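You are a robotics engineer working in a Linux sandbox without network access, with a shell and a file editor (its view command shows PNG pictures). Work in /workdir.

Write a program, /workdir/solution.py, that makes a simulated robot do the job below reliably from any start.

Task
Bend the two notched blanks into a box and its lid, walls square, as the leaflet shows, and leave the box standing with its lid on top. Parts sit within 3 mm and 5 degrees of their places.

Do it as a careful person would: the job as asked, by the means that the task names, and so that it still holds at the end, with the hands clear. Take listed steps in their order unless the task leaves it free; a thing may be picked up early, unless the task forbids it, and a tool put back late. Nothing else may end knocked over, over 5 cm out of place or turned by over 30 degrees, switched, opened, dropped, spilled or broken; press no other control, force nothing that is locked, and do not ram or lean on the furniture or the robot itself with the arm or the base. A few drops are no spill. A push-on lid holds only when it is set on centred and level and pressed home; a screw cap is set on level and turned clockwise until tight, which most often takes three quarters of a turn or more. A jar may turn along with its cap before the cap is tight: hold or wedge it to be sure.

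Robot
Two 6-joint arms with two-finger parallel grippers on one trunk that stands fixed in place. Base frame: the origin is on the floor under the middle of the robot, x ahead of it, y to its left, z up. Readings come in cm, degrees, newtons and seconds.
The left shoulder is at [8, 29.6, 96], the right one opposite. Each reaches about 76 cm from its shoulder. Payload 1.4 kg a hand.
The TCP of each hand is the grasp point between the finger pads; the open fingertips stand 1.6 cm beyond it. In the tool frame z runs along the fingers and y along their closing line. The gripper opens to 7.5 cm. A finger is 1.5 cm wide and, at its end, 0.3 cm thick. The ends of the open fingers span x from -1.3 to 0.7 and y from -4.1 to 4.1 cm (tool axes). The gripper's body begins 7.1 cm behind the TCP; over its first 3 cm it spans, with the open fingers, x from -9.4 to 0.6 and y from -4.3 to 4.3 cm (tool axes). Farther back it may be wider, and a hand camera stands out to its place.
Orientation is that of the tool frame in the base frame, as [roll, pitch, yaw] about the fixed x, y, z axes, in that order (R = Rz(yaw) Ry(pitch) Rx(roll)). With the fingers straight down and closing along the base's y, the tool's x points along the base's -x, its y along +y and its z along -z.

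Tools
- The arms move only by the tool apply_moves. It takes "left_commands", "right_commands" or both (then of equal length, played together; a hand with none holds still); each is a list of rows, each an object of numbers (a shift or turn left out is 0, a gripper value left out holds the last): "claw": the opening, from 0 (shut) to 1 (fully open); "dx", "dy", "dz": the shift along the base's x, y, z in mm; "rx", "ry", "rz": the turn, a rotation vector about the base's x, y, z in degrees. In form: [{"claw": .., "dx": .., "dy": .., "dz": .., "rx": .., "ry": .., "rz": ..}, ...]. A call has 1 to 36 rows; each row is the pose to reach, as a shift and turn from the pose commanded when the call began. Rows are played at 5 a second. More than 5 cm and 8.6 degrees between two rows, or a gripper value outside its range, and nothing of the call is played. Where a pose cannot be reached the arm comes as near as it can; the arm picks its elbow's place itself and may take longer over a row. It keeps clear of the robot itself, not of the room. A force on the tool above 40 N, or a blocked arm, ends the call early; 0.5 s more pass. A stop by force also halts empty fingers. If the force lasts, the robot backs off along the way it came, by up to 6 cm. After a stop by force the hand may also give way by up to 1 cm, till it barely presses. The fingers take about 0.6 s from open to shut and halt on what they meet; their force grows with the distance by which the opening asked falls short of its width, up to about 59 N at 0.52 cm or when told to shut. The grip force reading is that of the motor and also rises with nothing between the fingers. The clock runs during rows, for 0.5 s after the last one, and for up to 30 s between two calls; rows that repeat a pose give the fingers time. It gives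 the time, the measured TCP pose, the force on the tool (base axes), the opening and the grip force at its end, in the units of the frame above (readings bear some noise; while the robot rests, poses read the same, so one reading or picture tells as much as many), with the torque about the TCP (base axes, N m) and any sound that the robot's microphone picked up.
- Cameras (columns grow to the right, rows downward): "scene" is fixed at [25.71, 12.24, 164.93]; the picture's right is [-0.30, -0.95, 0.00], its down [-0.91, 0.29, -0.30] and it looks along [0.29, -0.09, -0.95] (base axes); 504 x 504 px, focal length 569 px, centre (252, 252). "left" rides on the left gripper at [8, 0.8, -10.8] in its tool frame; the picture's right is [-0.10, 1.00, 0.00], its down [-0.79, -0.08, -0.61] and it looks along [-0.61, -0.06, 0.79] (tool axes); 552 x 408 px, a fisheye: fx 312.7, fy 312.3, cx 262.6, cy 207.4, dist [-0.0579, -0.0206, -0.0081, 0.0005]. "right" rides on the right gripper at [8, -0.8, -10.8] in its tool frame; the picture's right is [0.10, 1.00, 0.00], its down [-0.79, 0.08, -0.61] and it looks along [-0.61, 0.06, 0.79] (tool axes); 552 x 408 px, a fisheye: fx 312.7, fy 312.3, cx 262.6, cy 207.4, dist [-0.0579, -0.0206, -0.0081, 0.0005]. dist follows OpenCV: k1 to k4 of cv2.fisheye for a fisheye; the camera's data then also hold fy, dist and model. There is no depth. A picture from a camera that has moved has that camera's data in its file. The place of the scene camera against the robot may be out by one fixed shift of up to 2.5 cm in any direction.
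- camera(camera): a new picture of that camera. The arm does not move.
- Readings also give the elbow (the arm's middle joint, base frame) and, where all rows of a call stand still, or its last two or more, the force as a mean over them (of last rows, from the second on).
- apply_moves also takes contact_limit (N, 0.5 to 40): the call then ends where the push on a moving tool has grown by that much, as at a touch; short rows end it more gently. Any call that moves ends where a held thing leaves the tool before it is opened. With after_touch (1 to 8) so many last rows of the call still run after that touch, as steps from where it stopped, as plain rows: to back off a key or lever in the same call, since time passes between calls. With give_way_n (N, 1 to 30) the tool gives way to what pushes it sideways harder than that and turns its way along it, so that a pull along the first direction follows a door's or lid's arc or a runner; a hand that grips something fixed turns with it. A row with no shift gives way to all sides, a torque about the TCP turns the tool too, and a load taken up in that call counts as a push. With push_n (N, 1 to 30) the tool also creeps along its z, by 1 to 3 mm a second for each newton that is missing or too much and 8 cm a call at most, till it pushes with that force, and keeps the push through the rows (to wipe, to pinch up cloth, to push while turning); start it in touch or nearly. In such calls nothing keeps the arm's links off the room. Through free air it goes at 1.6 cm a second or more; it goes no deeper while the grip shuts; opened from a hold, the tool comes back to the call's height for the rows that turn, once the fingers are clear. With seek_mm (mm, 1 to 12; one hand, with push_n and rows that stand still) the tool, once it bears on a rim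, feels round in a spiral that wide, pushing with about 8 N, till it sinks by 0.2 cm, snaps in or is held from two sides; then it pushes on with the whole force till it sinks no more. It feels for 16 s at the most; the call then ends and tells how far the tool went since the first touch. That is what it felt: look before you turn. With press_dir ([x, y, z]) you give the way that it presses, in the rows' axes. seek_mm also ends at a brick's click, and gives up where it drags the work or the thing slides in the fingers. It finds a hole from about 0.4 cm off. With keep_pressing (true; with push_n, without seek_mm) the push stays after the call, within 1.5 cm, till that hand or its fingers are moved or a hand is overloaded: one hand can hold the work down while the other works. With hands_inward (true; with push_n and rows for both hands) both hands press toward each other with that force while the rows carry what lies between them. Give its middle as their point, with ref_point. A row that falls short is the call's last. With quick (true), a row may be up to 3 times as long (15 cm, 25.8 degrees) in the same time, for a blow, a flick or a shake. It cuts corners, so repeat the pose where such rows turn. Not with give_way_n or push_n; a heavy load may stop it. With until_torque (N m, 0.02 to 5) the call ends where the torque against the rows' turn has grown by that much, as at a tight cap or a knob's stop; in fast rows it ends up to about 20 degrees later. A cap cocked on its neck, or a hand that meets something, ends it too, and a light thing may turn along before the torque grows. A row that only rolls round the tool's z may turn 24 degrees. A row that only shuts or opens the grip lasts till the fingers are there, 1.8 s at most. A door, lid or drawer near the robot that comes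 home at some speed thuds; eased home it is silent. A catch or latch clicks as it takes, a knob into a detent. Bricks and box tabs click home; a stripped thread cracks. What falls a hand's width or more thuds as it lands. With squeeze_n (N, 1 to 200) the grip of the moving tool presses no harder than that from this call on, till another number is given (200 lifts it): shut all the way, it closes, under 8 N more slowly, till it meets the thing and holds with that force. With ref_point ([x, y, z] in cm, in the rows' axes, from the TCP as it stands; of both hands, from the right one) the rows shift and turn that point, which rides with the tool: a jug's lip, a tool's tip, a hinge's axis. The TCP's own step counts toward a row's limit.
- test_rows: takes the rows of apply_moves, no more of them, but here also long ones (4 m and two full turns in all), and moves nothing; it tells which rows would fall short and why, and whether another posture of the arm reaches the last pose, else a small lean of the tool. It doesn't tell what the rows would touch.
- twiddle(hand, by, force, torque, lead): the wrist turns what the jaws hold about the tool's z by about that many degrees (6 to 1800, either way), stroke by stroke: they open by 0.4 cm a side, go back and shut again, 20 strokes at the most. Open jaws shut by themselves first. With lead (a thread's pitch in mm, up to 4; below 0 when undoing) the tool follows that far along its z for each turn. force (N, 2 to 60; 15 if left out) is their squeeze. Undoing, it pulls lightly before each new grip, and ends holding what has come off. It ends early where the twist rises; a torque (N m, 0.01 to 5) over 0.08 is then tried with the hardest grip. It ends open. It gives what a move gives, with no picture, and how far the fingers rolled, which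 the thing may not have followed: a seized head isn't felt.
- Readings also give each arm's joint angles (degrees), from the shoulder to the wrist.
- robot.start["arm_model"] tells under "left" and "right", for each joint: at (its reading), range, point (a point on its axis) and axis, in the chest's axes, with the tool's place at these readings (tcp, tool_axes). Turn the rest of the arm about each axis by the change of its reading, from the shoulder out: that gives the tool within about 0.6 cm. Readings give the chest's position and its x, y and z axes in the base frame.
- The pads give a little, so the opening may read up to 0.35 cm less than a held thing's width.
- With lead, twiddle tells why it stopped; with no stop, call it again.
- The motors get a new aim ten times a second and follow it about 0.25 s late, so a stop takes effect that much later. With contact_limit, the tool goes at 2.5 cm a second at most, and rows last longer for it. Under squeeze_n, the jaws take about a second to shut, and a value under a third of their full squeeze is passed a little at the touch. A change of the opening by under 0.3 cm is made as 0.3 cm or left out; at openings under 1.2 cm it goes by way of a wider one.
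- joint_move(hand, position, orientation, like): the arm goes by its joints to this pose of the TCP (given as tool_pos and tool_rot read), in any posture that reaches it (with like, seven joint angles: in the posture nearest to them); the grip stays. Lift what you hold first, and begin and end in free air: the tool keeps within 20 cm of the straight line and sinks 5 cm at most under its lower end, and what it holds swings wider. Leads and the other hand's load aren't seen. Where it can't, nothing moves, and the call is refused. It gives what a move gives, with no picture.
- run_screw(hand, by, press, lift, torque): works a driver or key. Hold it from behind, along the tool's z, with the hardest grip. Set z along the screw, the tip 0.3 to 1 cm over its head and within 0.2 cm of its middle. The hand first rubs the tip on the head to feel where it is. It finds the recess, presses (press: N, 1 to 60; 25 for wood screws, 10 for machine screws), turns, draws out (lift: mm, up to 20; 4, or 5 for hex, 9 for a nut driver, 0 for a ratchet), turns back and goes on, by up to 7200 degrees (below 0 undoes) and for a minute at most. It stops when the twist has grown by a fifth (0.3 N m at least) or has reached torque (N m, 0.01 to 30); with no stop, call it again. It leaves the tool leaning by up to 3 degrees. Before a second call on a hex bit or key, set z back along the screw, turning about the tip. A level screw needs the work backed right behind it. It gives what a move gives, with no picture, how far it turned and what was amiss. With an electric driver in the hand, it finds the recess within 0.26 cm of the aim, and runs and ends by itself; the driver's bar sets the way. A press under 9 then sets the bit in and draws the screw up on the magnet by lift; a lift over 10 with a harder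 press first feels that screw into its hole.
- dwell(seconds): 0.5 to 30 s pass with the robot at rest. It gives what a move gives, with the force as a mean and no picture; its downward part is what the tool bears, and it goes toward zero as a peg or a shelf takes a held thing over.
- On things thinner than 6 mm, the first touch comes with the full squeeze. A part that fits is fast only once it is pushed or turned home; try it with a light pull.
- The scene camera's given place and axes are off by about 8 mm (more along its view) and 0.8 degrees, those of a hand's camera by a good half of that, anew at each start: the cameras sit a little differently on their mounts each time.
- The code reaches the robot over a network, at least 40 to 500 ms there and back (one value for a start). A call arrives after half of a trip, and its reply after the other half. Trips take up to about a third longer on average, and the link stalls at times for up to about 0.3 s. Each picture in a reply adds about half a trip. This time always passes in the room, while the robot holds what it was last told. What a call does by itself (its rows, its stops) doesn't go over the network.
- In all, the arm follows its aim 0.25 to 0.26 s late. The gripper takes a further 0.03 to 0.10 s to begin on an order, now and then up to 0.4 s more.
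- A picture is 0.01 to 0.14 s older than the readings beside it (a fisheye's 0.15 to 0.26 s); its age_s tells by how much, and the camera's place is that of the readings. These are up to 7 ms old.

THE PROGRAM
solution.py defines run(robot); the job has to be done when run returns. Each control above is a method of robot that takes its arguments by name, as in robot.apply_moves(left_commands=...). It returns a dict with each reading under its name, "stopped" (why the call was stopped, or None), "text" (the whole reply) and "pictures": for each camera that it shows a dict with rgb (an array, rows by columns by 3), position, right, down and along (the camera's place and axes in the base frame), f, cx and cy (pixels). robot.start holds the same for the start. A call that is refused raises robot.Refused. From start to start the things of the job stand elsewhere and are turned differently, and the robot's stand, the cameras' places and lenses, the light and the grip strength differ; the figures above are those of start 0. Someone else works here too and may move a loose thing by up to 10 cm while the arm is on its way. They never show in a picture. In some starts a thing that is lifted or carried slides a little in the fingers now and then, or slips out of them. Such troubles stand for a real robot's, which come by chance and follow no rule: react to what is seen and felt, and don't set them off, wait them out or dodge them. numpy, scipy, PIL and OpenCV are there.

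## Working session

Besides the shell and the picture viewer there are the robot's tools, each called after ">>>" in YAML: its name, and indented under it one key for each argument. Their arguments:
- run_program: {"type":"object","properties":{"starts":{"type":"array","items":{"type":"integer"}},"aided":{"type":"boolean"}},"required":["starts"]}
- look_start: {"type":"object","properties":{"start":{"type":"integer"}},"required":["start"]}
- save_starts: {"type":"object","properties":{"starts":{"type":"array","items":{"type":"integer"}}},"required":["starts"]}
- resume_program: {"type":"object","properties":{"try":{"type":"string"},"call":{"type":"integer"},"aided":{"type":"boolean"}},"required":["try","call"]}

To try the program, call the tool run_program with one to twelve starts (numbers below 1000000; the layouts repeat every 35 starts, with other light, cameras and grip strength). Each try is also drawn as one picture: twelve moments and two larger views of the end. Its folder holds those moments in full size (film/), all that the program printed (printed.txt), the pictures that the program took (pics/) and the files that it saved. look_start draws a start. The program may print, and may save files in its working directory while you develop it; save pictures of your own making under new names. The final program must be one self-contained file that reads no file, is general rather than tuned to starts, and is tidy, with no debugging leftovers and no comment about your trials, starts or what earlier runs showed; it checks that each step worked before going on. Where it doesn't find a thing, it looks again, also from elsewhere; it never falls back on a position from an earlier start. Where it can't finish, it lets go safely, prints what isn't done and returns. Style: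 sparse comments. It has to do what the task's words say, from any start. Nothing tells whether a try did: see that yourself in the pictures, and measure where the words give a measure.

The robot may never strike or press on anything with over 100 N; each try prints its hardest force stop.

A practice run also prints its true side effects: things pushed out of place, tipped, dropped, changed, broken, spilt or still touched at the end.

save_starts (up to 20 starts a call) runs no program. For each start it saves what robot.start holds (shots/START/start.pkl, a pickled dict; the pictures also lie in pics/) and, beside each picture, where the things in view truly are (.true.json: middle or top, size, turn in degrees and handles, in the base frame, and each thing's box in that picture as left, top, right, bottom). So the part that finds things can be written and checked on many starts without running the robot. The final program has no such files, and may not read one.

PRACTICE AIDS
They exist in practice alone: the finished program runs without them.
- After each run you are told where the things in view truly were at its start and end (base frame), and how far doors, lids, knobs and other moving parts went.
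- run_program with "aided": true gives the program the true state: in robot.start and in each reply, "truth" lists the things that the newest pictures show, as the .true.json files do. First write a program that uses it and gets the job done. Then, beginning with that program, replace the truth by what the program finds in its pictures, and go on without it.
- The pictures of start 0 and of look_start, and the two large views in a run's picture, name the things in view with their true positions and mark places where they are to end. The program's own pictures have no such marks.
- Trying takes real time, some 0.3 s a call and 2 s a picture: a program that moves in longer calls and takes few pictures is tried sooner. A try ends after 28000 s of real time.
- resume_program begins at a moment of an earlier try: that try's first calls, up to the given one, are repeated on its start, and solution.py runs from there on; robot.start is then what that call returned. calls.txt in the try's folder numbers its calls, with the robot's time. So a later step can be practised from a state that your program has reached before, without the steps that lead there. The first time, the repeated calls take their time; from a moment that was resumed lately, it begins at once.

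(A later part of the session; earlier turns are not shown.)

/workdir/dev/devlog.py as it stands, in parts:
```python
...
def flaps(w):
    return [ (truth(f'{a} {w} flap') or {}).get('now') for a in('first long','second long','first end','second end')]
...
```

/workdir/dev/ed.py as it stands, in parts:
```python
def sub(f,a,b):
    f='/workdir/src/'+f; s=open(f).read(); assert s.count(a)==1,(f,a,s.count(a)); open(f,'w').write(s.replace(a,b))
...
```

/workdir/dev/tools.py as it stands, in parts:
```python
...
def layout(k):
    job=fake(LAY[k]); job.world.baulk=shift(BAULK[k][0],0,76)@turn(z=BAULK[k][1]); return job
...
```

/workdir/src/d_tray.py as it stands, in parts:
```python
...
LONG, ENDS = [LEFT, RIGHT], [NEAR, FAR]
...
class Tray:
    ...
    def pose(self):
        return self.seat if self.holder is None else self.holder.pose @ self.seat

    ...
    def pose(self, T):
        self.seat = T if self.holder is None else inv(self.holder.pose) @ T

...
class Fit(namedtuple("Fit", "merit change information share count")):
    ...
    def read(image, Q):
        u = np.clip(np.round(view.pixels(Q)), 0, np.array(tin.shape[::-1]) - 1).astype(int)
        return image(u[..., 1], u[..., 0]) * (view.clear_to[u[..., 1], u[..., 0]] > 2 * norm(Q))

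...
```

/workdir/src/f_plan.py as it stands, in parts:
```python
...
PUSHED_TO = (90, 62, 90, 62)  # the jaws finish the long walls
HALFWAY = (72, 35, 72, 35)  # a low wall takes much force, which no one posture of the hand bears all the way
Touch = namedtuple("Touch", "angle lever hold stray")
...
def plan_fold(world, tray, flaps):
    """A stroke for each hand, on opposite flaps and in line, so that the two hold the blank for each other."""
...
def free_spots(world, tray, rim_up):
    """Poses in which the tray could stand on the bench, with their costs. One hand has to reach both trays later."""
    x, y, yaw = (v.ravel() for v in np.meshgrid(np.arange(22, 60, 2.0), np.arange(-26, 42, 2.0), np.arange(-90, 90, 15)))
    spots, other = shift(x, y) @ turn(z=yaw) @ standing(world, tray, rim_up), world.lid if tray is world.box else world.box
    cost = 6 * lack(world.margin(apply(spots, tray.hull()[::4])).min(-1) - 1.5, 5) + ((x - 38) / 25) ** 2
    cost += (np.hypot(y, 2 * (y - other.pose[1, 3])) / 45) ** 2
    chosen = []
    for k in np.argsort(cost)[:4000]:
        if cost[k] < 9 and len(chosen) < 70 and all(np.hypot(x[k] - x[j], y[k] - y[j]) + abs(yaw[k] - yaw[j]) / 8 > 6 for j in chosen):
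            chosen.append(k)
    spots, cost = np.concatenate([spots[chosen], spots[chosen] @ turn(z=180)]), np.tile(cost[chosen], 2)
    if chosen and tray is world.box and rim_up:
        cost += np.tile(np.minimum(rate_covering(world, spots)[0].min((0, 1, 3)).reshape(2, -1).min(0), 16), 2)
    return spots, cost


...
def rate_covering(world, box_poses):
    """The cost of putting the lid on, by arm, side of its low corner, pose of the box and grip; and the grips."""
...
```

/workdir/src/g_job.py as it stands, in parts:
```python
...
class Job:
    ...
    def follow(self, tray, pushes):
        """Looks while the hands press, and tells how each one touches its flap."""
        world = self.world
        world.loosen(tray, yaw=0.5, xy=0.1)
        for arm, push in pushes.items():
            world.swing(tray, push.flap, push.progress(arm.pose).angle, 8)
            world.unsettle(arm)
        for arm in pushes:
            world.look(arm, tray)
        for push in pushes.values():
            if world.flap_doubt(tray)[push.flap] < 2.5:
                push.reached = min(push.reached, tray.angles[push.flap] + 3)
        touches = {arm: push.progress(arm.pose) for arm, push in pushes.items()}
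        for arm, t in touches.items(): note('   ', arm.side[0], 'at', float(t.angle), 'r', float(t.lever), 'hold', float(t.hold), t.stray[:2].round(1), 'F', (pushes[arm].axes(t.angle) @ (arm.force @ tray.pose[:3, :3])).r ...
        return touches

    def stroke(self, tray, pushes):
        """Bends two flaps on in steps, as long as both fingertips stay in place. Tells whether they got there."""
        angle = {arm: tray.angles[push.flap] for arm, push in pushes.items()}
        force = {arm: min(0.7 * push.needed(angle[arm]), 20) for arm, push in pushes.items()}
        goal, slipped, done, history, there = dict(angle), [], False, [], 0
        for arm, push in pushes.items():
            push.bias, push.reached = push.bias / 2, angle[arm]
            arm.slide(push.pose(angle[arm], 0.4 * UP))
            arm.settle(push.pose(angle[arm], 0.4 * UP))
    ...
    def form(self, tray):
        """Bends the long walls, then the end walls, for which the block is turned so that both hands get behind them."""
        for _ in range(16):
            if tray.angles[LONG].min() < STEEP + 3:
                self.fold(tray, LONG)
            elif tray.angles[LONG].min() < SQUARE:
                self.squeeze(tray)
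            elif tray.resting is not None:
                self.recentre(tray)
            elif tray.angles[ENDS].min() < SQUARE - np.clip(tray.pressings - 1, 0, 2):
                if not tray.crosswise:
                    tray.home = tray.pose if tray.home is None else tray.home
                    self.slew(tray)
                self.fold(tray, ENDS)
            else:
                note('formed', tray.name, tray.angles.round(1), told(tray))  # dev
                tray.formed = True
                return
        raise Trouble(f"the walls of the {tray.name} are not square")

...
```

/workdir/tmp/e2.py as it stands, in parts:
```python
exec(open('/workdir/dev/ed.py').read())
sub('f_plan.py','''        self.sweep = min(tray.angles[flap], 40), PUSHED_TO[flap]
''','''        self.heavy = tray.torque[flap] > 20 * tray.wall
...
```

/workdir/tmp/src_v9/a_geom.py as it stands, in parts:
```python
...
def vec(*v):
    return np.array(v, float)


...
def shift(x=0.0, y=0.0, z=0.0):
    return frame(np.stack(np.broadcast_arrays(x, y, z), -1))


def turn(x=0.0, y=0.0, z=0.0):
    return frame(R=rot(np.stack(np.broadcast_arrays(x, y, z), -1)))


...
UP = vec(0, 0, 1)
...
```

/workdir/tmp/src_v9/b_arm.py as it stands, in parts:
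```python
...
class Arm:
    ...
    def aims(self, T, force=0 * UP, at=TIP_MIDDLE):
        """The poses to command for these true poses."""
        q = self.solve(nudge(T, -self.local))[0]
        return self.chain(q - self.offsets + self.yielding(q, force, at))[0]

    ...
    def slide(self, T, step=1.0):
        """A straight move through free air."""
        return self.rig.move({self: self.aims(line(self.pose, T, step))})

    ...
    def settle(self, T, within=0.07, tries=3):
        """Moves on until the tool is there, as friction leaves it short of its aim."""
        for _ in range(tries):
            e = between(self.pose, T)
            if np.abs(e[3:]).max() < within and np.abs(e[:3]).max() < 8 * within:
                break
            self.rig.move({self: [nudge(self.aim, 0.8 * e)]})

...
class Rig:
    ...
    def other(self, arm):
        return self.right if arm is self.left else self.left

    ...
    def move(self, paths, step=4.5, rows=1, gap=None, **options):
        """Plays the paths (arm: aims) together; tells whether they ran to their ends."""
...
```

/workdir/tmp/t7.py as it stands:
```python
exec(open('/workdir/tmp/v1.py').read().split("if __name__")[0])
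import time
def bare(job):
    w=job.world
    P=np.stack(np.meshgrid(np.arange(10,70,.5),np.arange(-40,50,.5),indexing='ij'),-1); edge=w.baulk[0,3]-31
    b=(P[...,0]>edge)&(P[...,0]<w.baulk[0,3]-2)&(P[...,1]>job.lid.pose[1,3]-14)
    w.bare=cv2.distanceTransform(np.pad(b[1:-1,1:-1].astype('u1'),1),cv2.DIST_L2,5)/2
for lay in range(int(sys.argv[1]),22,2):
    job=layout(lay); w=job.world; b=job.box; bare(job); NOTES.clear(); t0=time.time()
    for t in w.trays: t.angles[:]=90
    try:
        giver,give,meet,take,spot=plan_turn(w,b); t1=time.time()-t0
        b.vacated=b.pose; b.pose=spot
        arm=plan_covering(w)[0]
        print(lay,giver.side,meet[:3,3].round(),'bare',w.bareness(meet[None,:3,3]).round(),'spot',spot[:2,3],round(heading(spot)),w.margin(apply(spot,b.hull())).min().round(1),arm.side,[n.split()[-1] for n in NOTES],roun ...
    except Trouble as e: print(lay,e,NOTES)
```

>>> resume_program:
  try: "073_start0"
  call: 382
  aided: true

```text
start 0: the program ran to its end; ended at 1039 s after 150 calls; force stops 0; side effects: tin lid is still touched; picture: runs/075_start0/film.png
truly, at the start (base frame, cm): 
truly, at the end (base frame, cm): wide box blank middle [49.2, 13.7, 80.4], turned 24.0 degrees; narrow lid blank middle [47.5, -7.1, 79.1], turned 76.0 degrees; first long lid flap middle [50.4, -7.8, 78.0], turned to 90.6 degrees (shut 0.0, open 90.0); second long lid flap middle [44.7, -6.4, 78.0], turned to 88.5 degrees (shut 0.0, open 90.0); second end lid flap middle [45.8, -14.1, 77.9], turned to 88.8 degrees (shut 0.0, open 90.0); first end lid flap middle [49.3, -0.2, 78.1], turned to 93.8 degrees (shut 0.0, open 90.0); small tapping hammer middle [48.6, -22.6, 76.9], turned -170.0 degrees; second end box flap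 middle [42.8, 10.9, 78.6], turned to 90.8 degrees (shut 0.0, open 90.0); first long box flap middle [50.2, 11.2, 78.6], turned to 91.0 degrees (shut 0.0, open 90.0); box forming block middle [49.2, 13.7, 78.2], turned 24.0 degrees; second long box flap middle [48.1, 16.1, 78.6], turned to 90.3 degrees (shut 0.0, open 90.0); timber baulk middle [73.4, -0.8, 80.5], turned 92.0 degrees; lid middle [68.7, -32.6, 91.2], turned 96.0 degrees; tin box leaflet middle [73.7, 7.2, 99.0], turned -88.0 degrees; yellow plastic can middle [79.8, -31.4, 91.1], turned 96.0 degrees
truly, parts that move: second long lid flap turns from 0 (shut) to 90 (open) degrees: 0 at the start, 0 to 88.5 on the way, 88.5 at the end; first long lid flap turns from 0 (shut) to 90 (open) degrees: 0 at the start, 0 to 90.6 on the way, 90.6 at the end; second end lid flap turns from 0 (shut) to 90 (open) degrees: 0 at the start, 0 to 88.8 on the way, 88.8 at the end; first end lid flap turns from 0 (shut) to 90 (open) degrees: 0 at the start, 0 to 93.9 on the way, 93.8 at the end; second end box flap turns from 0 (shut) to 90 (open) degrees: 90.9 at the start, 90.8 to 90.9 on the way, 90.8 at the end; first long box flap turns from 0 (shut) to 90 (open) degrees: 91.2 at the start, 91 to 91.2 on the way, 91 at the end; second long box flap turns from 0 (shut) to 90 (open) degrees: 90.5 at the start, 90.3 to 90.5 on the way, 90.3 at the end; first end box flap turns from 0 (shut) to 90 (open) degrees: 90.3 at the start, 90.3 to 90.3 on the way, 90.3 at the end
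 len(LOG)>globals().get('CAP',1100): raise RuntimeError('cap')
                                           ^^^^^^^^^^^^^^^^^^^^^^^^^
RuntimeError: cap
```

```bash
cd /workdir; grep  "bent\|plan lid\|flatt\|formed\|see . lid\|Error" runs/075_start0/notes.txt | cut -c1-150 | awk '/bent|flatt/{print; c=4; next} /plan|formed/{print;next} c>0{print;c--}' | head -40
```

```text
[0] plan lid [3.7 4.2 9.2] 0 [0.0, -51.4, 4.9, 0.8, 1.7, -0.8] N 12/12 lead [8, 8] 2 [-34.9, 11.8, -121.4, 0.6, 1.9, -0.8] N 10/11 lead [6, 6]
[26]   bent True [92.5 88.5 82.7 90.6] [47.5 -7.1 79.1] 76.0 180 [47.5 -7.2 77.5] [88. 88. 88. 91.] [0.   0.16] [0.01 0.11]
[44]   flattened [-2.02  2.96 22.46] [92.4 88.5 82.7 90.6] [47.5 -7.1 79.0] 76.0 180 [47.5 -7.2 77.5]
[49]   see r lid 93 247 chi 3 [-0.2, 0.0, 0.1, 0.1, -0.0, 0.1] [88, 88, 84, 91]
[49]   see l lid 98 283 chi 4 [-0.3, -0.1, 0.2, 0.1, 0.0, 0.2] [90, 88, 84, 91]
[53]   see r lid 90 229 chi 3 [-0.1, 0.0, 0.1, 0.0, 0.0, 0.0] [90, 88, 83, 91]
[53]   see l lid 97 282 chi 1 [-0.2, -0.1, 0.0, 0.0, -0.0, 0.1] [91, 88, 83, 91]
[53] plan lid [3.8 3.9 2.8] 0 [8.2, 11.7, 0.8, 0.1, 1.8, 1.6] N 12/11 lead [7, 7] 2 [25.6, -25.2, -177.2, -0.1, 1.9, 1.6] N 12/11 lead [8, 8]
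[83]   bent True [93.4 88.5 84.6 90.6] [47.5 -7.1 79.2] 76.0 179 - [88. 88. 88. 91.] [0.   0.08] [0.   0.18]
[100]   flattened [-1.86  3.07 20.65] [93.2 88.5 84.6 90.6] [47.5 -7.1 79.0] 76.0 180 -
[105]   see r lid 93 243 chi 2 [-0.1, 0.0, -0.1, 0.2, 0.1, 0.1] [88, 88, 85, 91]
[105]   see l lid 99 286 chi 3 [-0.3, -0.1, 0.1, 0.0, 0.0, 0.2] [91, 88, 85, 91]
[109]   see r lid 95 242 chi 3 [-0.1, 0.0, 0.0, 0.0, 0.1, 0.0] [90, 88, 84, 91]
[109]   see l lid 99 287 chi 1 [-0.1, -0.1, 0.0, 0.0, -0.0, 0.1] [91, 88, 84, 91]
[109] plan lid [ 3.7  3.8 10.9] 0 [-0.2, -4.4, -6.1, 0.2, 1.7, -0.8] N 12/12 lead [7, 8] 2 [-32.1, 14.2, -119.3, 0.6, 1.7, -0.8] N 12/12 lead [7, 6]
[137]   bent True [93.9 88.5 88.8 90.6] [47.5 -7.1 79.2] 76.0 178 [47.5 -7.2 77.5] [88. 88. 88. 91.] [0. 0.] [0.   0.01]
    self.flatten(tray)
  File "solution.py", line 1738, in flatten
    if len(LOG)>globals().get('CAP',1100): raise RuntimeError('cap')
RuntimeError: cap
```

```bash
cd /workdir; sed -i 's/SQUARE - np.clip(tray.pressings - 1, 0, 2)/SQUARE - np.clip(tray.pressings - 2, 0, 2)/' src/g_job.py; cp -r src tmp/src_v10; dev/build.sh; cat dev/brief.sh
```

```text
#!/bin/bash
# usage: brief.sh RUN...: the main events
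cd /workdir; for r in "$@"; do echo "== $r"; grep -E "STOPPED|TROUBLE|travel|!!|bent|formed|recentred|squeezed|askew|felt|Traceback|Error|fallen|choose|lid on" runs/$r/notes.txt | sed -E 's/ +/ /g; s/, /,/g; s/\.0\b//g; s/([0-9]\.[0-9])[0-9]\b/\1/g' | cut -c1-${W:-115}; done
```

>>> run_program:
  starts: [12,7,2]
  aided: true

```text
start 12: the program ran to its end; ended at 1468 s after 753 calls; force stops 0; side effects: none; picture: runs/076_start12/film.png
truly, at the start (base frame, cm): 
truly, at the end (base frame, cm): narrow lid blank middle [41.1, -16.8, 79.7], turned 0.0 degrees; second end lid flap middle [33.8, -16.8, 78.6], turned to 88.7 degrees (shut 0.0, open 90.0); first long lid flap middle [41.1, -19.7, 78.6], turned to 90.7 degrees (shut 0.0, open 90.0); second end box flap middle [34.0, -17.0, 77.8], turned to 90.4 degrees (shut 0.0, open 90.0); second long box flap middle [41.0, -19.6, 77.8], turned to 92.3 degrees (shut 0.0, open 90.0); square steel offcut middle [36.6, -54.7, 76.2], turned 174.0 degrees; square steel offcut middle [42.9, -54.0, 76.3], turned 160.0 degrees; square steel offcut middle [36.3, -57.2, 76.1], turned 104.0 degrees; square steel offcut middle [39.7, -56.1, 76.2], turned 148.0 degrees; second long lid flap middle [41.0, -13.9, 78.6], turned to 90.6 degrees (shut 0.0, open 90.0); first long box flap middle [41.0, -14.3, 77.8], turned to 90.9 degrees (shut 0.0, open 90.0); small tapping hammer middle [43.6, -27.7, 76.9], turned -170.0 degrees; square steel offcut middle [44.7, -55.8, 76.2], turned 137.0 degrees; square steel offcut middle [36.5, -60.4, 76.3], turned 118.0 degrees; square steel offcut middle [41.5, -58.5, 76.0], turned 111.0 degrees; box forming block middle [43.9, 10.1, 78.2], turned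 17.0 degrees
truly, parts that move: second long lid flap turns from 0 (shut) to 90 (open) degrees: 0 at the start, 0 to 90.6 on the way, 90.6 at the end; first long lid flap turns from 0 (shut) to 90 (open) degrees: 0 at the start, 0 to 90.7 on the way, 90.7 at the end; first long box flap turns from 0 (shut) to 90 (open) degrees: 89.8 at the start, 89.6 to 90.9 on the way, 90.9 at the end; second end lid flap turns from 0 (shut) to 90 (open) degrees: 0 at the start, 0 to 88.8 on the way, 88.7 at the end; first end lid flap turns from 0 (shut) to 90 (open) degrees: 0 at the start, 0 to 93.9 on the way, 93.1 at the end; second end box flap turns from 0 (shut) to 90 (open) degrees: 90.5 at the start, 90.4 to 90.5 on the way, 90.4 at the end; second long box flap turns from 0 (shut) to 90 (open) degrees: 91.9 at the start, 91.5 to 92.3 on the way, 92.3 at the end; first end box flap turns from 0 (shut) to 90 (open) degrees: 90.7 at the start, 90.7 to 90.7 on the way, 90.7 at the end
Done: the box stands with its lid on.

start 7: the program ran to its end; ended at 1152 s after 615 calls; force stops 0; side effects: none; picture: runs/076_start7/film.png
truly, at the start (base frame, cm): 
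truly, at the end (base frame, cm): narrow lid blank middle [46.0, -2.8, 79.7], turned 0.0 degrees; square steel offcut middle [46.6, -54.7, 76.2], turned 174.0 degrees; square steel offcut middle [46.3, -57.2, 76.1], turned 104.0 degrees; lid forming block middle [47.6, -14.0, 77.5], turned 9.0 degrees; square steel offcut middle [49.8, -56.1, 76.2], turned 148.0 degrees; square steel offcut middle [52.9, -54.0, 76.3], turned 160.0 degrees; square steel offcut middle [46.5, -60.4, 76.3], turned 118.0 degrees; square steel offcut middle [51.5, -58.5, 76.0], turned 111.0 degrees; square steel offcut middle [54.7, -55.8, 76.2], turned 137.0 degrees; small tapping hammer middle [53.6, -27.6, 76.9], turned -170.0 degrees; square steel offcut middle [45.5, -64.6, 76.1], turned 143.0 degrees; first long lid flap middle [46.0, -5.7, 78.6], turned to 90.7 degrees (shut 0.0, open 90.0); second end lid flap middle [38.8, -2.9, 78.6], turned to 87.9 degrees (shut 0.0, open 90.0); first long box flap middle [45.9, -5.6, 77.8], turned to 91.9 degrees (shut 0.0, open 90.0); first end box flap middle [38.9, -3.0, 77.8], turned to 90.3 degrees (shut 0.0, open 90.0); square steel offcut middle [52.8, -61.7, 76.3], turned 178.0 degrees
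truly, parts that move: second long lid flap turns from 0 (shut) to 90 (open) degrees: 0 at the start, 0 to 90.8 on the way, 90.8 at the end; first long lid flap turns from 0 (shut) to 90 (open) degrees: 0 at the start, 0 to 90.7 on the way, 90.7 at the end; second end lid flap turns from 0 (shut) to 90 (open) degrees: 0 at the start, 0 to 88 on the way, 87.9 at the end; first end lid flap turns from 0 (shut) to 90 (open) degrees: 0 at the start, 0 to 94.2 on the way, 93.9 at the end; first long box flap turns from 0 (shut) to 90 (open) degrees: 91.2 at the start, 91.1 to 91.9 on the way, 91.9 at the end; first end box flap turns from 0 (shut) to 90 (open) degrees: 90.3 at the start, 90.3 to 90.3 on the way, 90.3 at the end; second end box flap turns from 0 (shut) to 90 (open) degrees: 90.9 at the start, 90.8 to 90.9 on the way, 90.8 at the end; second long box flap turns from 0 (shut) to 90 (open) degrees: 90.5 at the start, 90.3 to 91.4 on the way, 91.4 at the end
Done: the box stands with its lid on.

start 2: the program ran to its end; ended at 916 s after 523 calls; force stops 0; side effects: none; picture: runs/076_start2/film.png
truly, at the start (base frame, cm): 
truly, at the end (base frame, cm): narrow lid blank middle [38.0, -21.4, 79.7], turned -29.0 degrees; first long lid flap middle [36.6, -23.9, 78.6], turned to 94.3 degrees (shut 0.0, open 90.0); first long box flap middle [36.6, -23.7, 77.8], turned to 91.1 degrees (shut 0.0, open 90.0); second end lid flap middle [31.7, -17.9, 78.6], turned to 89.2 degrees (shut 0.0, open 90.0); first end box flap middle [31.8, -17.9, 77.8], turned to 90.4 degrees (shut 0.0, open 90.0); second long lid flap middle [39.4, -18.8, 78.6], turned to 88.2 degrees (shut 0.0, open 90.0); small tapping hammer middle [38.6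, -32.7, 76.9], turned -170.0 degrees; second long box flap middle [39.2, -19.0, 77.8], turned to 92.1 degrees (shut 0.0, open 90.0); square steel offcut middle [31.6, -59.7, 76.2], turned 174.0 degrees; square steel offcut middle [37.9, -59.0, 76.3], turned 160.0 degrees; lid forming block middle [38.9, -11.6, 77.5], turned -15.0 degrees; square steel offcut middle [34.7, -61.1, 76.2], turned 148.0 degrees; square steel offcut middle [31.3, -62.2, 76.1], turned 104.0 degrees; box forming block middle [37.1, 9.2, 78.2], turned 20.0 degrees; square steel offcut middle [39.7, -60.8, 76.2], turned 137.0 degrees; lid middle [58.9, -49.8, 91.2], turned 96.0 degrees
truly, parts that move: second long box flap turns from 0 (shut) to 90 (open) degrees: 0 at the start, 0 to 92.1 on the way, 92.1 at the end; first long box flap turns from 0 (shut) to 90 (open) degrees: 0 at the start, 0 to 91.1 on the way, 91.1 at the end; first end box flap turns from 0 (shut) to 90 (open) degrees: 0 at the start, 0 to 90.5 on the way, 90.4 at the end; second end box flap turns from 0 (shut) to 90 (open) degrees: 0 at the start, 0 to 91 on the way, 90.8 at the end; second long lid flap turns from 0 (shut) to 90 (open) degrees: 0 at the start, 0 to 88.2 on the way, 88.2 at the end; second end lid flap turns from 0 (shut) to 90 (open) degrees: 0 at the start, 0 to 89.3 on the way, 89.2 at the end; first end lid flap turns from 0 (shut) to 90 (open) degrees: 0 at the start, 0 to 91.8 on the way, 91.4 at the end; first long lid flap turns from 0 (shut) to 90 (open) degrees: 0 at the start, 0 to 97 on the way, 94.3 at the end
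Done: the box stands with its lid on.
```

```bash
cd /workdir; W=130 dev/brief.sh 076_start12 076_start7 076_start2 | grep -v "fallen?\|choose" | cut -c1-130
```

```text
== 076_start12
[51] bent True [-0. 60. -0. 61.] [-0.1 0.0] [-0.3 0. ]
[70] askew 533 
[93] squeezed 536 50.6 [ 0.3 -0.1 2.9] 
[165] bent True [88. 91. 88. 91.] [-0.0 -0.0] [-0.0 0.6]
[175] formed box [88.8 91.4 87.7 90.9] 
[232] bent True [0 40 0 48.4] [45.3 -4.1 79] -9 180 [45.2 -4.1 77.5] [-0. 39. -0. 45.] [-0.1 0. ] [-0.2 0.0]
[270] bent False [-0. 61. -0. 53.] [-0.2 -0.4] [-0.5 0.3]
[311] bent True [0 65.1 0 60.4] [45.3 -4.1 79] -10 180 [45.2 -4.1 77.5] [-0. 63. -0. 69.] [0.2 0.0] [-0.2 0. ]
[328] squeezed 590 48.9 [-0.2 -1.0 14.2] [0 89 0 89.2] [45.3 -4 79] -9 180 -
[393] bent True [72.5 89.5 65.7 89.7] [46.2 -8.6 79] 74 180 [46.2 -8.7 77.5] [69. 89. 76. 90.] [-0.3 -0.2] [-0.1 0.3]
[418] bent False [72.6 89.5 65.8 89.7] [46.2 -8.6 79] 74 180 [46.2 -8.7 77.5] [80. 89. 70. 90.] [-0.0 0.1] [-0.0 -0.0]
[457] bent False [79.4 89.5 69.5 89.7] [46.2 -8.6 79] 74 180 [46.2 -8.6 77.5] [77. 89. 65. 90.] [-0.0 0.0] [0.0 0.4]
[498] bent True [81.5 89.5 73 89.7] [46.2 -8.7 79] 74 180 - [88. 89. 88. 91.] [-0.0 0. ] [-0.1 0. ]
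[543] bent True [88. 89. 88. 90.] [0. 0.] [0. 0.0]
[606] bent True [93.9 89.5 88.8 89.7] [46.2 -8.6 79.3] 74 178 [46.2 -8.6 77.5] [88. 89. 88. 90.] [0.0 0.0] [0.1 0.5]
[634] formed lid [91.9 88.7 87. 89.9] [93.6 89.5 88.7 89.7] [46.2 -8.6 79.1] 74 180 [46.2 -8.6 77.5]
[654] lid on? -5.0 0.4 [93.1 89.8 88.7 90.1] [45.7 -5.5 79.2] -3 179 [45.7 -5.5 77.5]
[751] lid on? 0.1 1.3 [93.1 90.6 88.7 90.7] [41.1 -16.8 79.7] 0 180 [45.7 -5.5 77.5]
== 076_start7
[53] bent True [-0. 63. -0. 64.] [-0.0 0.0] [0. 0.6]
[70] squeezed 542 50.8 [-2.5 1.1 14.6] 
[144] bent True [88. 88. 88. 90.] [ 0.0 -0.1] [ 0. -0.4]
[154] formed box [91.5 88.1 88.4 90.5] 
[217] bent True [-0. 33. -0. 40.] [-0.5 0.0] [-0.0 0.0]
[269] bent True [0 68.8 -0 67.1] [48.4 -13.5 79] 2 180 [48.1 -13.6 77.5] [-0. 68. -0. 64.] [-0.3 -0.0] [-0.2 0.0]
[304] squeezed 588 50.6 [ 0.6 0.1 15.0] [0 89.3 -0 89.4] [48.4 -13.6 79] 2 180 [48.1 -13.6 77.5]
[355] bent False [20.7 90 1.8 89.8] [47.3 -14 79] 86 180 [47.3 -14.2 77.5] [15. 90. 5. 90.] [0.2 0. ] [0. 0.1]
[382] recentred [20.7 90 1.8 89.9] [47.3 -14.7 79.1] 86 179 [47.3 -14.2 77.5]
[425] bent True [74. 90. 76. 90.] [-0.1 0. ] [0. 1.]
[474] bent True [94.2 90 88 89.9] [47.4 -14.2 79.6] 86 177 - [88. 90. 88. 92.] [ 0. -0.2] [0. 0.0]
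[485] formed lid [89.1 89.6 87.7 92. ] [94.2 90 88 89.9] [47.4 -14.2 79.6] 86 177 [47.4 -14.2 77.5]
[504] lid on? -4.8 0.2 [93.9 90.1 87.9 90.3] [47.7 -14.1 79.5] 9 178 [47.6 -14 77.5]
[613] lid on? 0.1 0.6 [93.9 90.8 87.9 90.7] [46 -2.8 79.7] 0 180 [47.6 -14 77.5]
== 076_start2
[53] bent True [-0. 62. -0. 62.] [0. 0.] [-0.2 0. ]
[68] squeezed 543 50.7 [ 3.0 0.8 16. ] [0 90.7 0 89.1] [37.2 8.5 80.4] 14 180 [37.3 8.5 78.2]
[136] bent True [90.5 91.2 91 89.9] [37.8 7.3 80.5] 84 180 [37.8 7.4 78.2] [88. 91. 88. 90.] [ 0. -0.3] [ 0. -0.0]
[146] formed box [89.7 90.8 88.4 89.5] [90.5 91.2 91 89.9] [37.8 7.3 80.5] 84 180 [37.8 7.4 78.2]
[206] bent True [0 31.5 0 37.3] [38.6 -11.8 79] -10 180 [38.6 -11.8 77.5] [-0. 35. 0. 38.] [0.2 0.1 ] [ 0. -0.0]
[236] bent False [0 65.4 -0 57.6] [39 -11.9 79] -10 180 [38.6 -11.8 77.5] [-0. 64. 0. 54.] [ 0. -0.4] [0.5 0.4]
[263] askew 578 [0 85.8 -0 97] [39 -11.9 79.3] -10 175 [38.6 -11.8 77.5]
[280] squeezed 581 52.0 [2.5 0.7 2.5] [0 85.8 -0 94.6] [38.9 -11.9 79.2] -10 178 [38.6 -11.8 77.5]
[340] bent True [73 86.1 86.7 93.9] [38.4 -12.7 79.1] -76 178 [38.4 -12.7 77.5] [71. 90. 77. 92.] [0.1 0.0] [-0.2 0.0]
[381] bent True [91.7 86.1 89.3 93.8] [38.4 -12.7 79.2] -76 178 [38.4 -12.7 77.5] [88. 89. 88. 92.] [ 0. -0.0] [0. 0.1]
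[392] formed lid [89.8 88.2 89.3 91.9] [91.7 86.1 89.3 93.8] [38.4 -12.7 79.2] -76 178 [38.4 -12.7 77.5]
[415] lid on? -5.0 0.5 [91.4 86.9 89.2 94] [38.9 -11.6 79.3] -15 178 [38.9 -11.6 77.5]
[521] lid on? 0.1 0.7 [91.4 88.2 89.2 94.3] [38 -21.4 79.7] -29 180 [38.9 -11.6 77.5]
```

View /workdir/runs/076_start2/film.png

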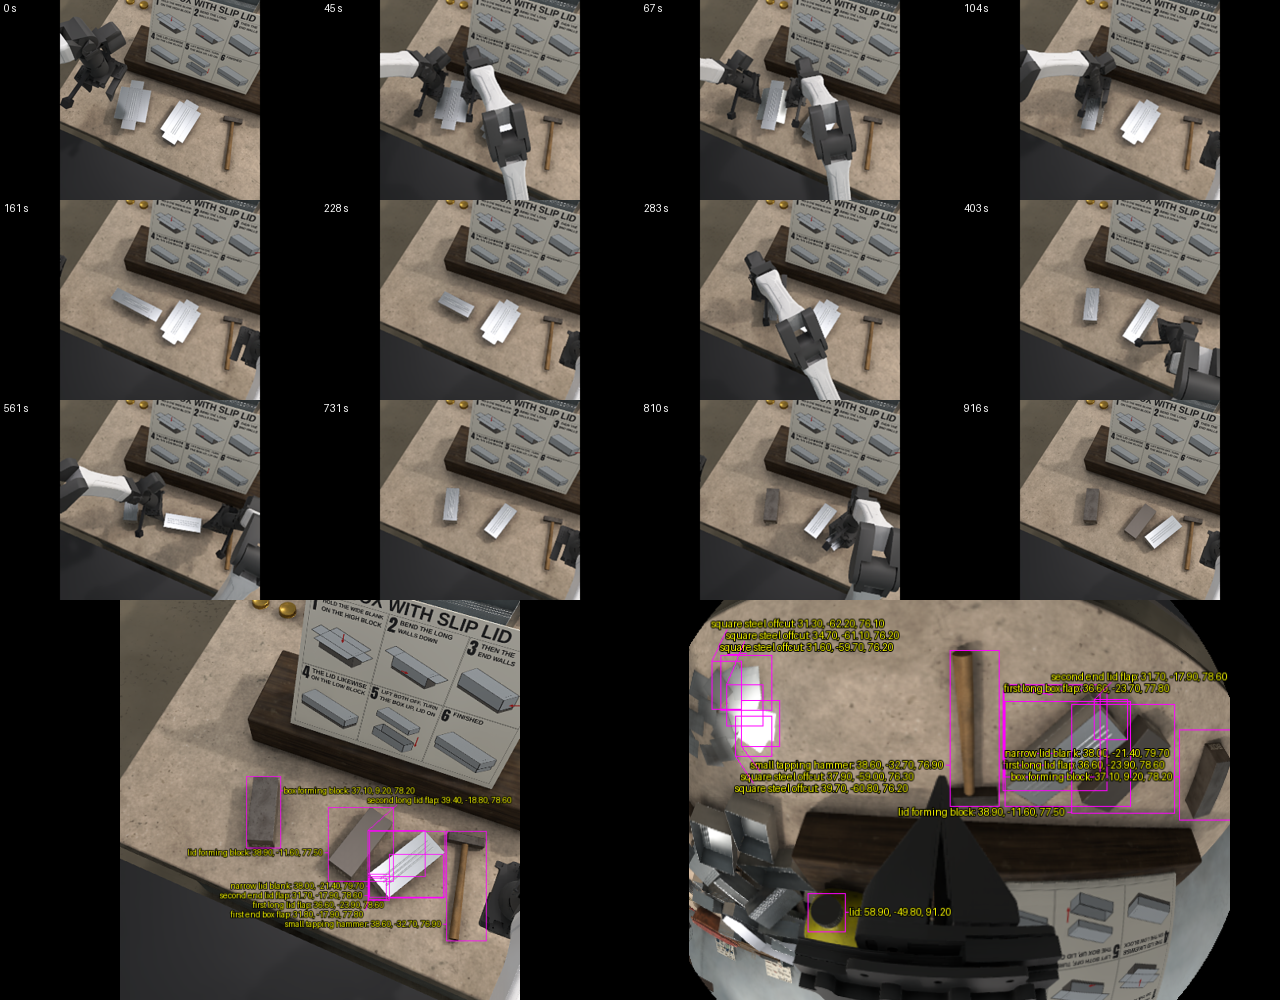

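```bash
cd /workdir; grep  "bent\|plan lid\|  [lr] at \|home \[\|lag" runs/076_start12/notes.txt | awk -F'[][]' '$2>=385 && $2<610' | sed -E 's/ +/ /g; s/\[46\.[0-9] -8\.[0-9] 77\.5\]//; s/\[46\.[0-9] -8\.[0-9] (79\.[0-9])\]/\1/' | cut -c1-150 | awk '/home \[/{h=$0; next} h{print h; h=""} {print}' | head -75
```

```text
[385] l at 64.73 r 1.88 hold 0.71 [0.2 0.1] F [-2. -1. 10.] | [67. 89. 53. 90.]
[385] r at 55.12 r 1.87 hold 0.58 [ 0.1 -0.2] F [-0. -0. 10.] | [67.3 89.5 52.0 89.7] 79.0 74.0 180 
[388] l at 69.65 r 1.87 hold 0.74 [0.2 0.1] F [ 1. -1. 9.] | [71. 89. 63. 90.]
[388] r at 66.07 r 1.89 hold 0.58 [ 0.1 -0.2] F [-0. 1. 11.] | [72.3 89.5 62.7 89.7] 79.0 74.0 180 
[391] l at 69.18 r 1.83 hold 0.77 [0.2 0.1] F [ 2. -1. 9.] | [71. 89. 70. 90.]
[391] r at 76.42 r 1.97 hold 0.71 [ 0.2 -0.3] F [-0. -0. 11.] | [72.4 89.5 65.0 89.7] 79.0 74.0 180 
[392] lag left -0.06 [ 1.94 -1.3 -1.19] [72.5 89.5 65.7 89.7] 79.0 74.0 180 
[392] lag right -0.12 [ 0.55 0.25 -0.7 ] [72.5 89.5 65.7 89.7] 79.0 74.0 180 
[393] bent True [72.5 89.5 65.7 89.7] 79.0 74.0 180  [69. 89. 76. 90.] [-0.31 -0.27] [-0.1 0.32]
[403] plan lid [3.6 4.1 8.4] 0 [-1.1, -10.9, -0.3, 0.3, 1.8, 1.6] N 11/11 lead [7, 8] 2 [-24.2, -19.5, -146.5, 0.1, 1.8, 1.6] N 11/12 lead [5, 7]
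[416] l at 79.55 r 2.26 hold 0.64 [ 1. -0.3] F [ 1. -1. 5.] | [71. 89. 69. 90.]
[416] r at 69.57 r 1.81 hold 0.76 [0.1 0.2] F [ 1. -1. 5.] | [72.6 89.5 65.8 89.7] 79.9 74.0 173 
[417] lag left -0.05 [ 3.01 -1.86 -0.7 ] [72.6 89.5 65.8 89.7] 79.0 74.0 180 
[417] lag right -0.11 [ 0.93 0.43 -0.89] [72.6 89.5 65.8 89.7] 79.0 74.0 180 
[418] bent False [72.6 89.5 65.8 89.7] 79.0 74.0 180  [80. 89. 70. 90.] [-0.01 0.13] [-0.04 -0.07]
[429] plan lid [ 4. 4. 10.1] 0 [-4.0, 1.0, 1.9, 0.2, 1.6, 1.6] N 12/12 lead [8, 8] 2 [-22.4, -21.6, -140.2, 0.2, 1.8, 1.6] N 11/12 lead [4, 6]
[446] l at 69.60 r 1.74 hold 0.89 [ 0.1 -0.2] F [0. 1. 8.] | [71. 89. 64. 90.]
[446] r at 64.10 r 1.89 hold 0.46 [ 0.3 -0.1] F [ 3. -1. 7.] | [72.7 89.5 66.0 89.7] 79.0 74.0 180 
[449] l at 69.64 r 1.61 hold 1.02 [-0. -0.2] F [ 1. 1. 10.] | [75. 89. 65. 90.]
[449] r at 64.49 r 1.89 hold 0.47 [ 0.3 -0.1] F [ 1. 1. 10.] | [72.8 89.5 66.1 89.7] 79.0 74.0 180 
[452] l at 70.35 r 1.75 hold 0.88 [ 0.1 -0. ] F [ 0. -1. 10.] | [75. 89. 68. 90.]
[452] r at 67.14 r 1.53 hold 0.82 [-0.1 -0.2] F [ 4. -1. 9.] | [73.6 89.5 69.1 89.7] 79.0 74.0 180 
[455] l at 77.27 r 1.98 hold 0.71 [0.3 0.3] F [ 1. -3. 8.] | [75. 89. 69. 90.]
[455] r at 65.27 r 0.97 hold 1.38 [-0.6 -0.8] F [ 1. -1. 19.] | [79.3 89.5 69.4 89.7] 79.0 74.0 180 
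[456] lag left 0.21 [ 2.52 -2.63 0.66] [79.4 89.5 69.5 89.7] 79.0 74.0 180 
[456] lag right -0.05 [ 1.18 0.51 -0.83] [79.4 89.5 69.5 89.7] 79.0 74.0 180 
[457] bent False [79.4 89.5 69.5 89.7] 79.0 74.0 180  [77. 89. 65. 90.] [-0.08 0.01] [0.09 0.43]
[468] plan lid [4.1 3.9 3.3] 0 [-4.9, -46.5, -6.2, 0.7, 1.6, 1.6] N 12/12 lead [9, 8] 2 [20.2, -17.8, 182.2, 0.0, 1.8, 1.6] N 12/11 lead [7, 8]
[487] l at 79.74 r 2.00 hold 1.15 [0.4 0. ] F [0. 1. 7.] | [87. 89. 64. 91.]
[487] r at 74.15 r 2.27 hold 0.37 [0.8 0. ] F [3. 0. 6.] | [79.5 89.5 69.7 89.7] 79.5 75.0 176 -
[494] home [16, 15] [-0.4, -1.0] [81.5 89.5 72.9 89.7] [46.3 -8.5 80.5] 75.0 169 -
[496] l at 89.01 r 2.06 hold 1.11 [0.4 0.3] F [ 1. 3. 17.] | [75. 89. 85. 91.]
[496] r at 104.48 r 1.38 hold 1.87 [-0.3 0.3] F [-5. 3. 15.] | [81.5 89.5 72.9 89.7] [46.3 -8.5 80.5] 75.0 169 -
[497] lag left 0.46 [ 2.09 -3.21 2.27] [81.5 89.5 73.0 89.7] 79.0 74.0 180 -
[497] lag right -0.06 [ 2.6 0.17 -0.71] [81.5 89.5 73.0 89.7] 79.0 74.0 180 -
[498] bent True [81.5 89.5 73.0 89.7] 79.0 74.0 180 - [88. 89. 88. 91.] [-0.01 0. ] [-0.17 0. ]
[508] plan lid [4. 3.9 3.7] 0 [-0.9, 8.6, 5.9, 0.1, 1.9, 0.8] N 11/11 lead [7, 7] 2 [23.4, -14.3, 182.3, 0.1, 1.8, 0.8] N 12/11 lead [7, 8]
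[530] l at 92.58 r 1.80 hold 1.61 [-0.1 -0. ] F [-0. 2. 4.] | [92. 89. 76. 90.]
[530] r at 85.90 r 2.18 hold 0.61 [ 0.4 -0.2] F [ 1. -1. 5.] | [81.5 89.5 73.0 89.7] [46.1 -8.9 81.2] 74.0 163 -
[539] home [16, 15] [0.1, -1.1] [81.5 89.5 73.1 89.7] [46.1 -8.9 81.2] 74.0 163 -
[541] l at 92.56 r 1.90 hold 1.51 [ 0. -0.1] F [-2. 2. 16.] | [92. 89. 75. 90.]
[541] r at 85.44 r 2.21 hold 0.59 [ 0.4 -0.4] F [ 1. 1. 16.] | [81.5 89.5 73.1 89.7] [46.1 -8.9 81.2] 74.0 163 -
[542] lag left 0.22 [ 2.43 -3.16 2.62] 
[542] lag right -0.08 [ 2.07 0.12 -0.73] 
[543] bent True [88. 89. 88. 90.] [0. 0.] [0. 0.06]
[571] plan lid [3.7 3.9 8.6] 0 [-6.2, -39.2, -2.7, 0.6, 1.8, 0.8] N 11/11 lead [8, 7] 2 [-31.0, 21.4, -117.0, 0.7, 1.8, 0.8] N 12/12 lead [7, 6]
[589] l at 80.16 r 1.82 hold 1.12 [-0. -0.1] F [ 0. -1. 6.] | [75. 89. 73. 90.]
[589] r at 71.41 r 1.59 hold 0.96 [-0.1 -0.3] F [ 1. -1. 7.] | [81.6 89.5 73.2 89.7] 79.0 74.0 180 
[592] l at 80.38 r 1.71 hold 1.23 [-0.1 -0.2] F [ 0. 1. 10.] | [77. 89. 74. 90.]
[592] r at 71.79 r 1.49 hold 1.05 [-0.2 -0.4] F [-1. -0. 11.] | [81.8 89.5 73.3 89.7] 79.0 74.0 180 
[595] l at 80.48 r 1.74 hold 1.20 [-0.1 -0.1] F [ 0. 1. 11.] | [73. 89. 76. 90.]
[595] r at 74.86 r 1.51 hold 1.04 [-0.2 -0.4] F [-1. -2. 13.] | [81.9 89.5 76.3 89.7] 79.0 74.0 180 
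[602] home [16, 16] [-0.7, -1.1] [93.9 89.5 88.7 89.7] 79.3 74.0 178 
[604] l at 93.43 r 2.05 hold 1.41 [0.2 0.1] F [-5. 4. 16.] | [76. 89. 87. 90.]
[604] r at 89.55 r 1.72 hold 0.88 [0. 0.3] F [-1. 1. 17.] | [93.9 89.5 88.8 89.7] 79.3 74.0 178 
[605] lag left 0.44 [ 0.91 -3.19 2.3 ] [93.9 89.5 88.8 89.7] 79.3 74.0 178 
[605] lag right -0.09 [ 0.66 0.46 -0.53] [93.9 89.5 88.8 89.7] 79.3 74.0 178 
[606] bent True [93.9 89.5 88.8 89.7] 79.3 74.0 178  [88. 89. 88. 90.] [0.02 0.08] [0.12 0.55]
```

```bash
cd /workdir; cat > tmp/t8.py <<'E'
exec(open('/workdir/tmp/v1.py').read().split("if __name__")[0])
for lay in range(int(sys.argv[1]),20,4):
    job=layout(lay); w=job.world; t=job.lid; job.box.angles[:]=90; t.angles[LONG]=90
    t.pose=shift(*t.pose[:3,3]-(0,3,0))@turn(z=80); out=[]
    for a in (72,55,45):
        t.angles[ENDS]=a; HALFWAY=(a,35,a,35); NOTES.clear()
        try: plan_fold(w,t,ENDS); out.append(NOTES[-1].split(']')[1][10:])
        except Trouble: out.append('-')
    print(lay,out)
E
(python3 tmp/t8.py 0 > /tmp/a0 2>&1 & python3 tmp/t8.py 1 > /tmp/a1 2>&1; wait); sort -n /tmp/a0 /tmp/a1
```

```text
0 ['[3.6 3.7 3.1', '[3.8 3.8 3.7', '[3.5 4.  7. ']
1 ['[4.  3.7 8.1', '[3.5 3.6 5.7', '[3.9 3.6 3.6']
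4 ['[ 9.2  3.9 10.5', '[8.4 3.8 4.7', '[9.  3.7 4.9']
5 ['[4.6 3.7 5. ', '[4.8 3.6 8.2', '[4.9 3.8 8.8']
8 ['[3.7 3.6 4.2', '[3.9 3.7 3.2', '[3.9 3.8 7.8']
9 ['[ 3.6  3.5 10.3', '[3.6 3.7 6.9', '[3.7 3.8 4.3']
12 ['[7.  3.7 8.1', '[6.9 3.7 7.1', '[6.  3.9 4.3']
13 ['[ 7.6  4.  10. ', '[7.2 3.8 8.9', '[7.4 3.8 9.5']
16 ['[4.9 3.6 6.1', '[5.6 3.6 9.9', '[5.1 3.8 8.1']
17 ['[4.  3.9 8.5', '[ 3.8  3.8 11.3', '[ 4.1  3.7 12.2']
```

```bash
cd /workdir; cat > /tmp/e.py <<'E'
exec(open('/workdir/dev/ed.py').read())
sub('f_plan.py','HALFWAY = (72, 35, 72, 35)','HALFWAY = (50, 35, 50, 35)')
sub('g_job.py','''        for arm, push in pushes.items():
            push.bias, push.reached = push.bias / 2, angle[arm]
            arm.slide(push.pose(angle[arm], 0.4 * UP))
            arm.settle(push.pose(angle[arm], 0.4 * UP))
        self.rig.move({arm: [arm.aims(push.pose(angle[arm], -0.25 * UP))] for arm, push in pushes.items()}, rows=3)
''','''        self.touch_flaps(tray, pushes)
''')
sub('g_job.py','''    def stroke(self, tray, pushes):''','''    def touch_flaps(self, tray, pushes):
        """Sets both fingertips on their flaps. On steep end walls they start near the hinge, as the first one
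        to touch tips the blank, and the other wall would rise past a fingertip at its rim."""
        paths = {}
        for arm, push in pushes.items():
            angle = tray.angles[push.flap]
            high = -0.35 * tray.wall * (push.flap in ENDS and tray.angles[ENDS].max() > 58)
            start, *path = (push.pose(angle, off) for off in (vec(high, 0, 0.4), vec(high, 0, -0.2), -0.25 * UP))
            arm.slide(start)
            arm.settle(start)
            paths[arm] = arm.aims(np.array(path[not high:]))
        self.rig.move(paths, rows=3)

    def stroke(self, tray, pushes):''')
sub('f_plan.py','''    cost += (np.hypot(y, 2 * (y - other.pose[1, 3])) / 45) ** 2
    chosen = []
    for k in np.argsort(cost)[:4000]:''','''    far, chosen = (np.hypot(y, 2 * (y - other.pose[1, 3])) / 45) ** 2, []
    for k in np.argsort(cost + far)[:4000]:''')
sub('f_plan.py','''    spots, cost = np.concatenate([spots[chosen], spots[chosen] @ turn(z=180)]), np.tile(cost[chosen], 2)
    if chosen and tray is world.box and rim_up:
        cost += np.tile(np.minimum(rate_covering(world, spots)[0].min((0, 1, 3)).reshape(2, -1).min(0), 16), 2)
    return spots, cost
''','''    spots, cost, far = np.concatenate([spots[chosen], spots[chosen] @ turn(z=180)]), cost[chosen], far[chosen]
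    if chosen and tray is world.box and rim_up:
        far = far / 4 + np.minimum(rate_covering(world, spots)[0].min((0, 1, 3)).reshape(2, -1).min(0), 16)
    return spots, np.tile(cost + far, 2)
''')
E
python3 /tmp/e.py; sed -i 's/w.margin(apply(spot,b.hull())).min().round(1)/np.minimum(w.bareness(apply(spot,b.hull())),distance(apply(spot,b.hull()),w.solids([b]))).min().round(1)/' tmp/t7.py; (python3 tmp/t7.py 0 > /tmp/a0 2>&1 & python3 tmp/t7.py 1 > /tmp/a1 2>&1; wait); sort -n /tmp/a0 /tmp/a1 | cut -d' ' -f1,2,6-; dev/build.sh
```

```text
0 right 90.] bare [14.] spot [46. 26.] 15 6.5 left ['1.19', '6.38', '2.09'] 2.0
1 right 92.] bare [14.] spot [42.  0.] -180 4.0 right ['1.14', '6.55', '1.77'] 2.3
2 right bare [14.] spot [36. 22.] -180 6.5 left ['1.14', '6.82', '2.03'] 2.6
3 left bare [14.] spot [42. 12.] -15 3.2 left ['1.12', '9.08', '1.77'] 1.5
4 left bare [14.] spot [46. -6.] 0 2.8 right ['0.82', '10.46', '2.58'] 1.6
5 right 91.] bare [10.] spot [50. 30.] -60 6.2 left ['2.22', '9.75', '2.93'] 1.7
6 right bare [14.] spot [40. 24.] -45 6.6 left ['0.86', '5.97', '2.03'] 2.3
7 left bare [14.] spot [52. -4.] -15 3.3 right ['3.23', '9.10', '2.04'] 1.9
8 right 92.] bare [14.] spot [48. 24.] -15 6.0 left ['1.61', '7.86', '2.40'] 2.0
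9 left 91.] bare [14.] spot [44.  8.] 15 4.9 right ['1.13', '7.47', '2.04'] 1.8
10 right bare [14.] spot [52. 14.] 15 6.3 left ['2.94', '7.97', '3.75'] 2.0
11 right bare [14.] spot [42. 16.] -105 6.3 right ['1.54', '6.75', '2.47'] 2.4
12 right bare [13.] spot [38. 26.] -75 6.7 left ['0.59', '7.30', '1.78'] 2.4
13 left bare [14.] spot [44. -6.] 0 1.5 left ['0.68', '12.17', '2.03'] 1.7
14 left bare [14.] spot [40.  4.] 90 3.2 right ['3.06', '9.51', '1.65'] 1.8
15 left 11. 100.] bare [14.] spot [36. -6.] 165 1.5 left ['0.63', '12.66', '1.65'] 1.6
16 right bare [14.] spot [42. 16.] -105 5.5 right ['1.85', '6.75', '2.47'] 2.2
17 left bare [14.] spot [36. -2.] -30 4.2 right ['0.98', '5.72', '1.56'] 2.5
18 left bare [14.] spot [34. -2.] -90 3.4 left ['0.88', '8.42', '1.83'] 2.0
19 left 89.] bare [14.] spot [38.  8.] -15 3.7 right ['1.17', '7.35', '1.77'] 2.2
20 left 97.] bare [14.] spot [46. 10.] 45 4.2 right ['2.18', '9.53', '2.11'] 1.6
21 left 89.] bare [13.] spot [42. -4.] -90 6.2 right ['0.19', '5.52', '1.62'] 2.4
```

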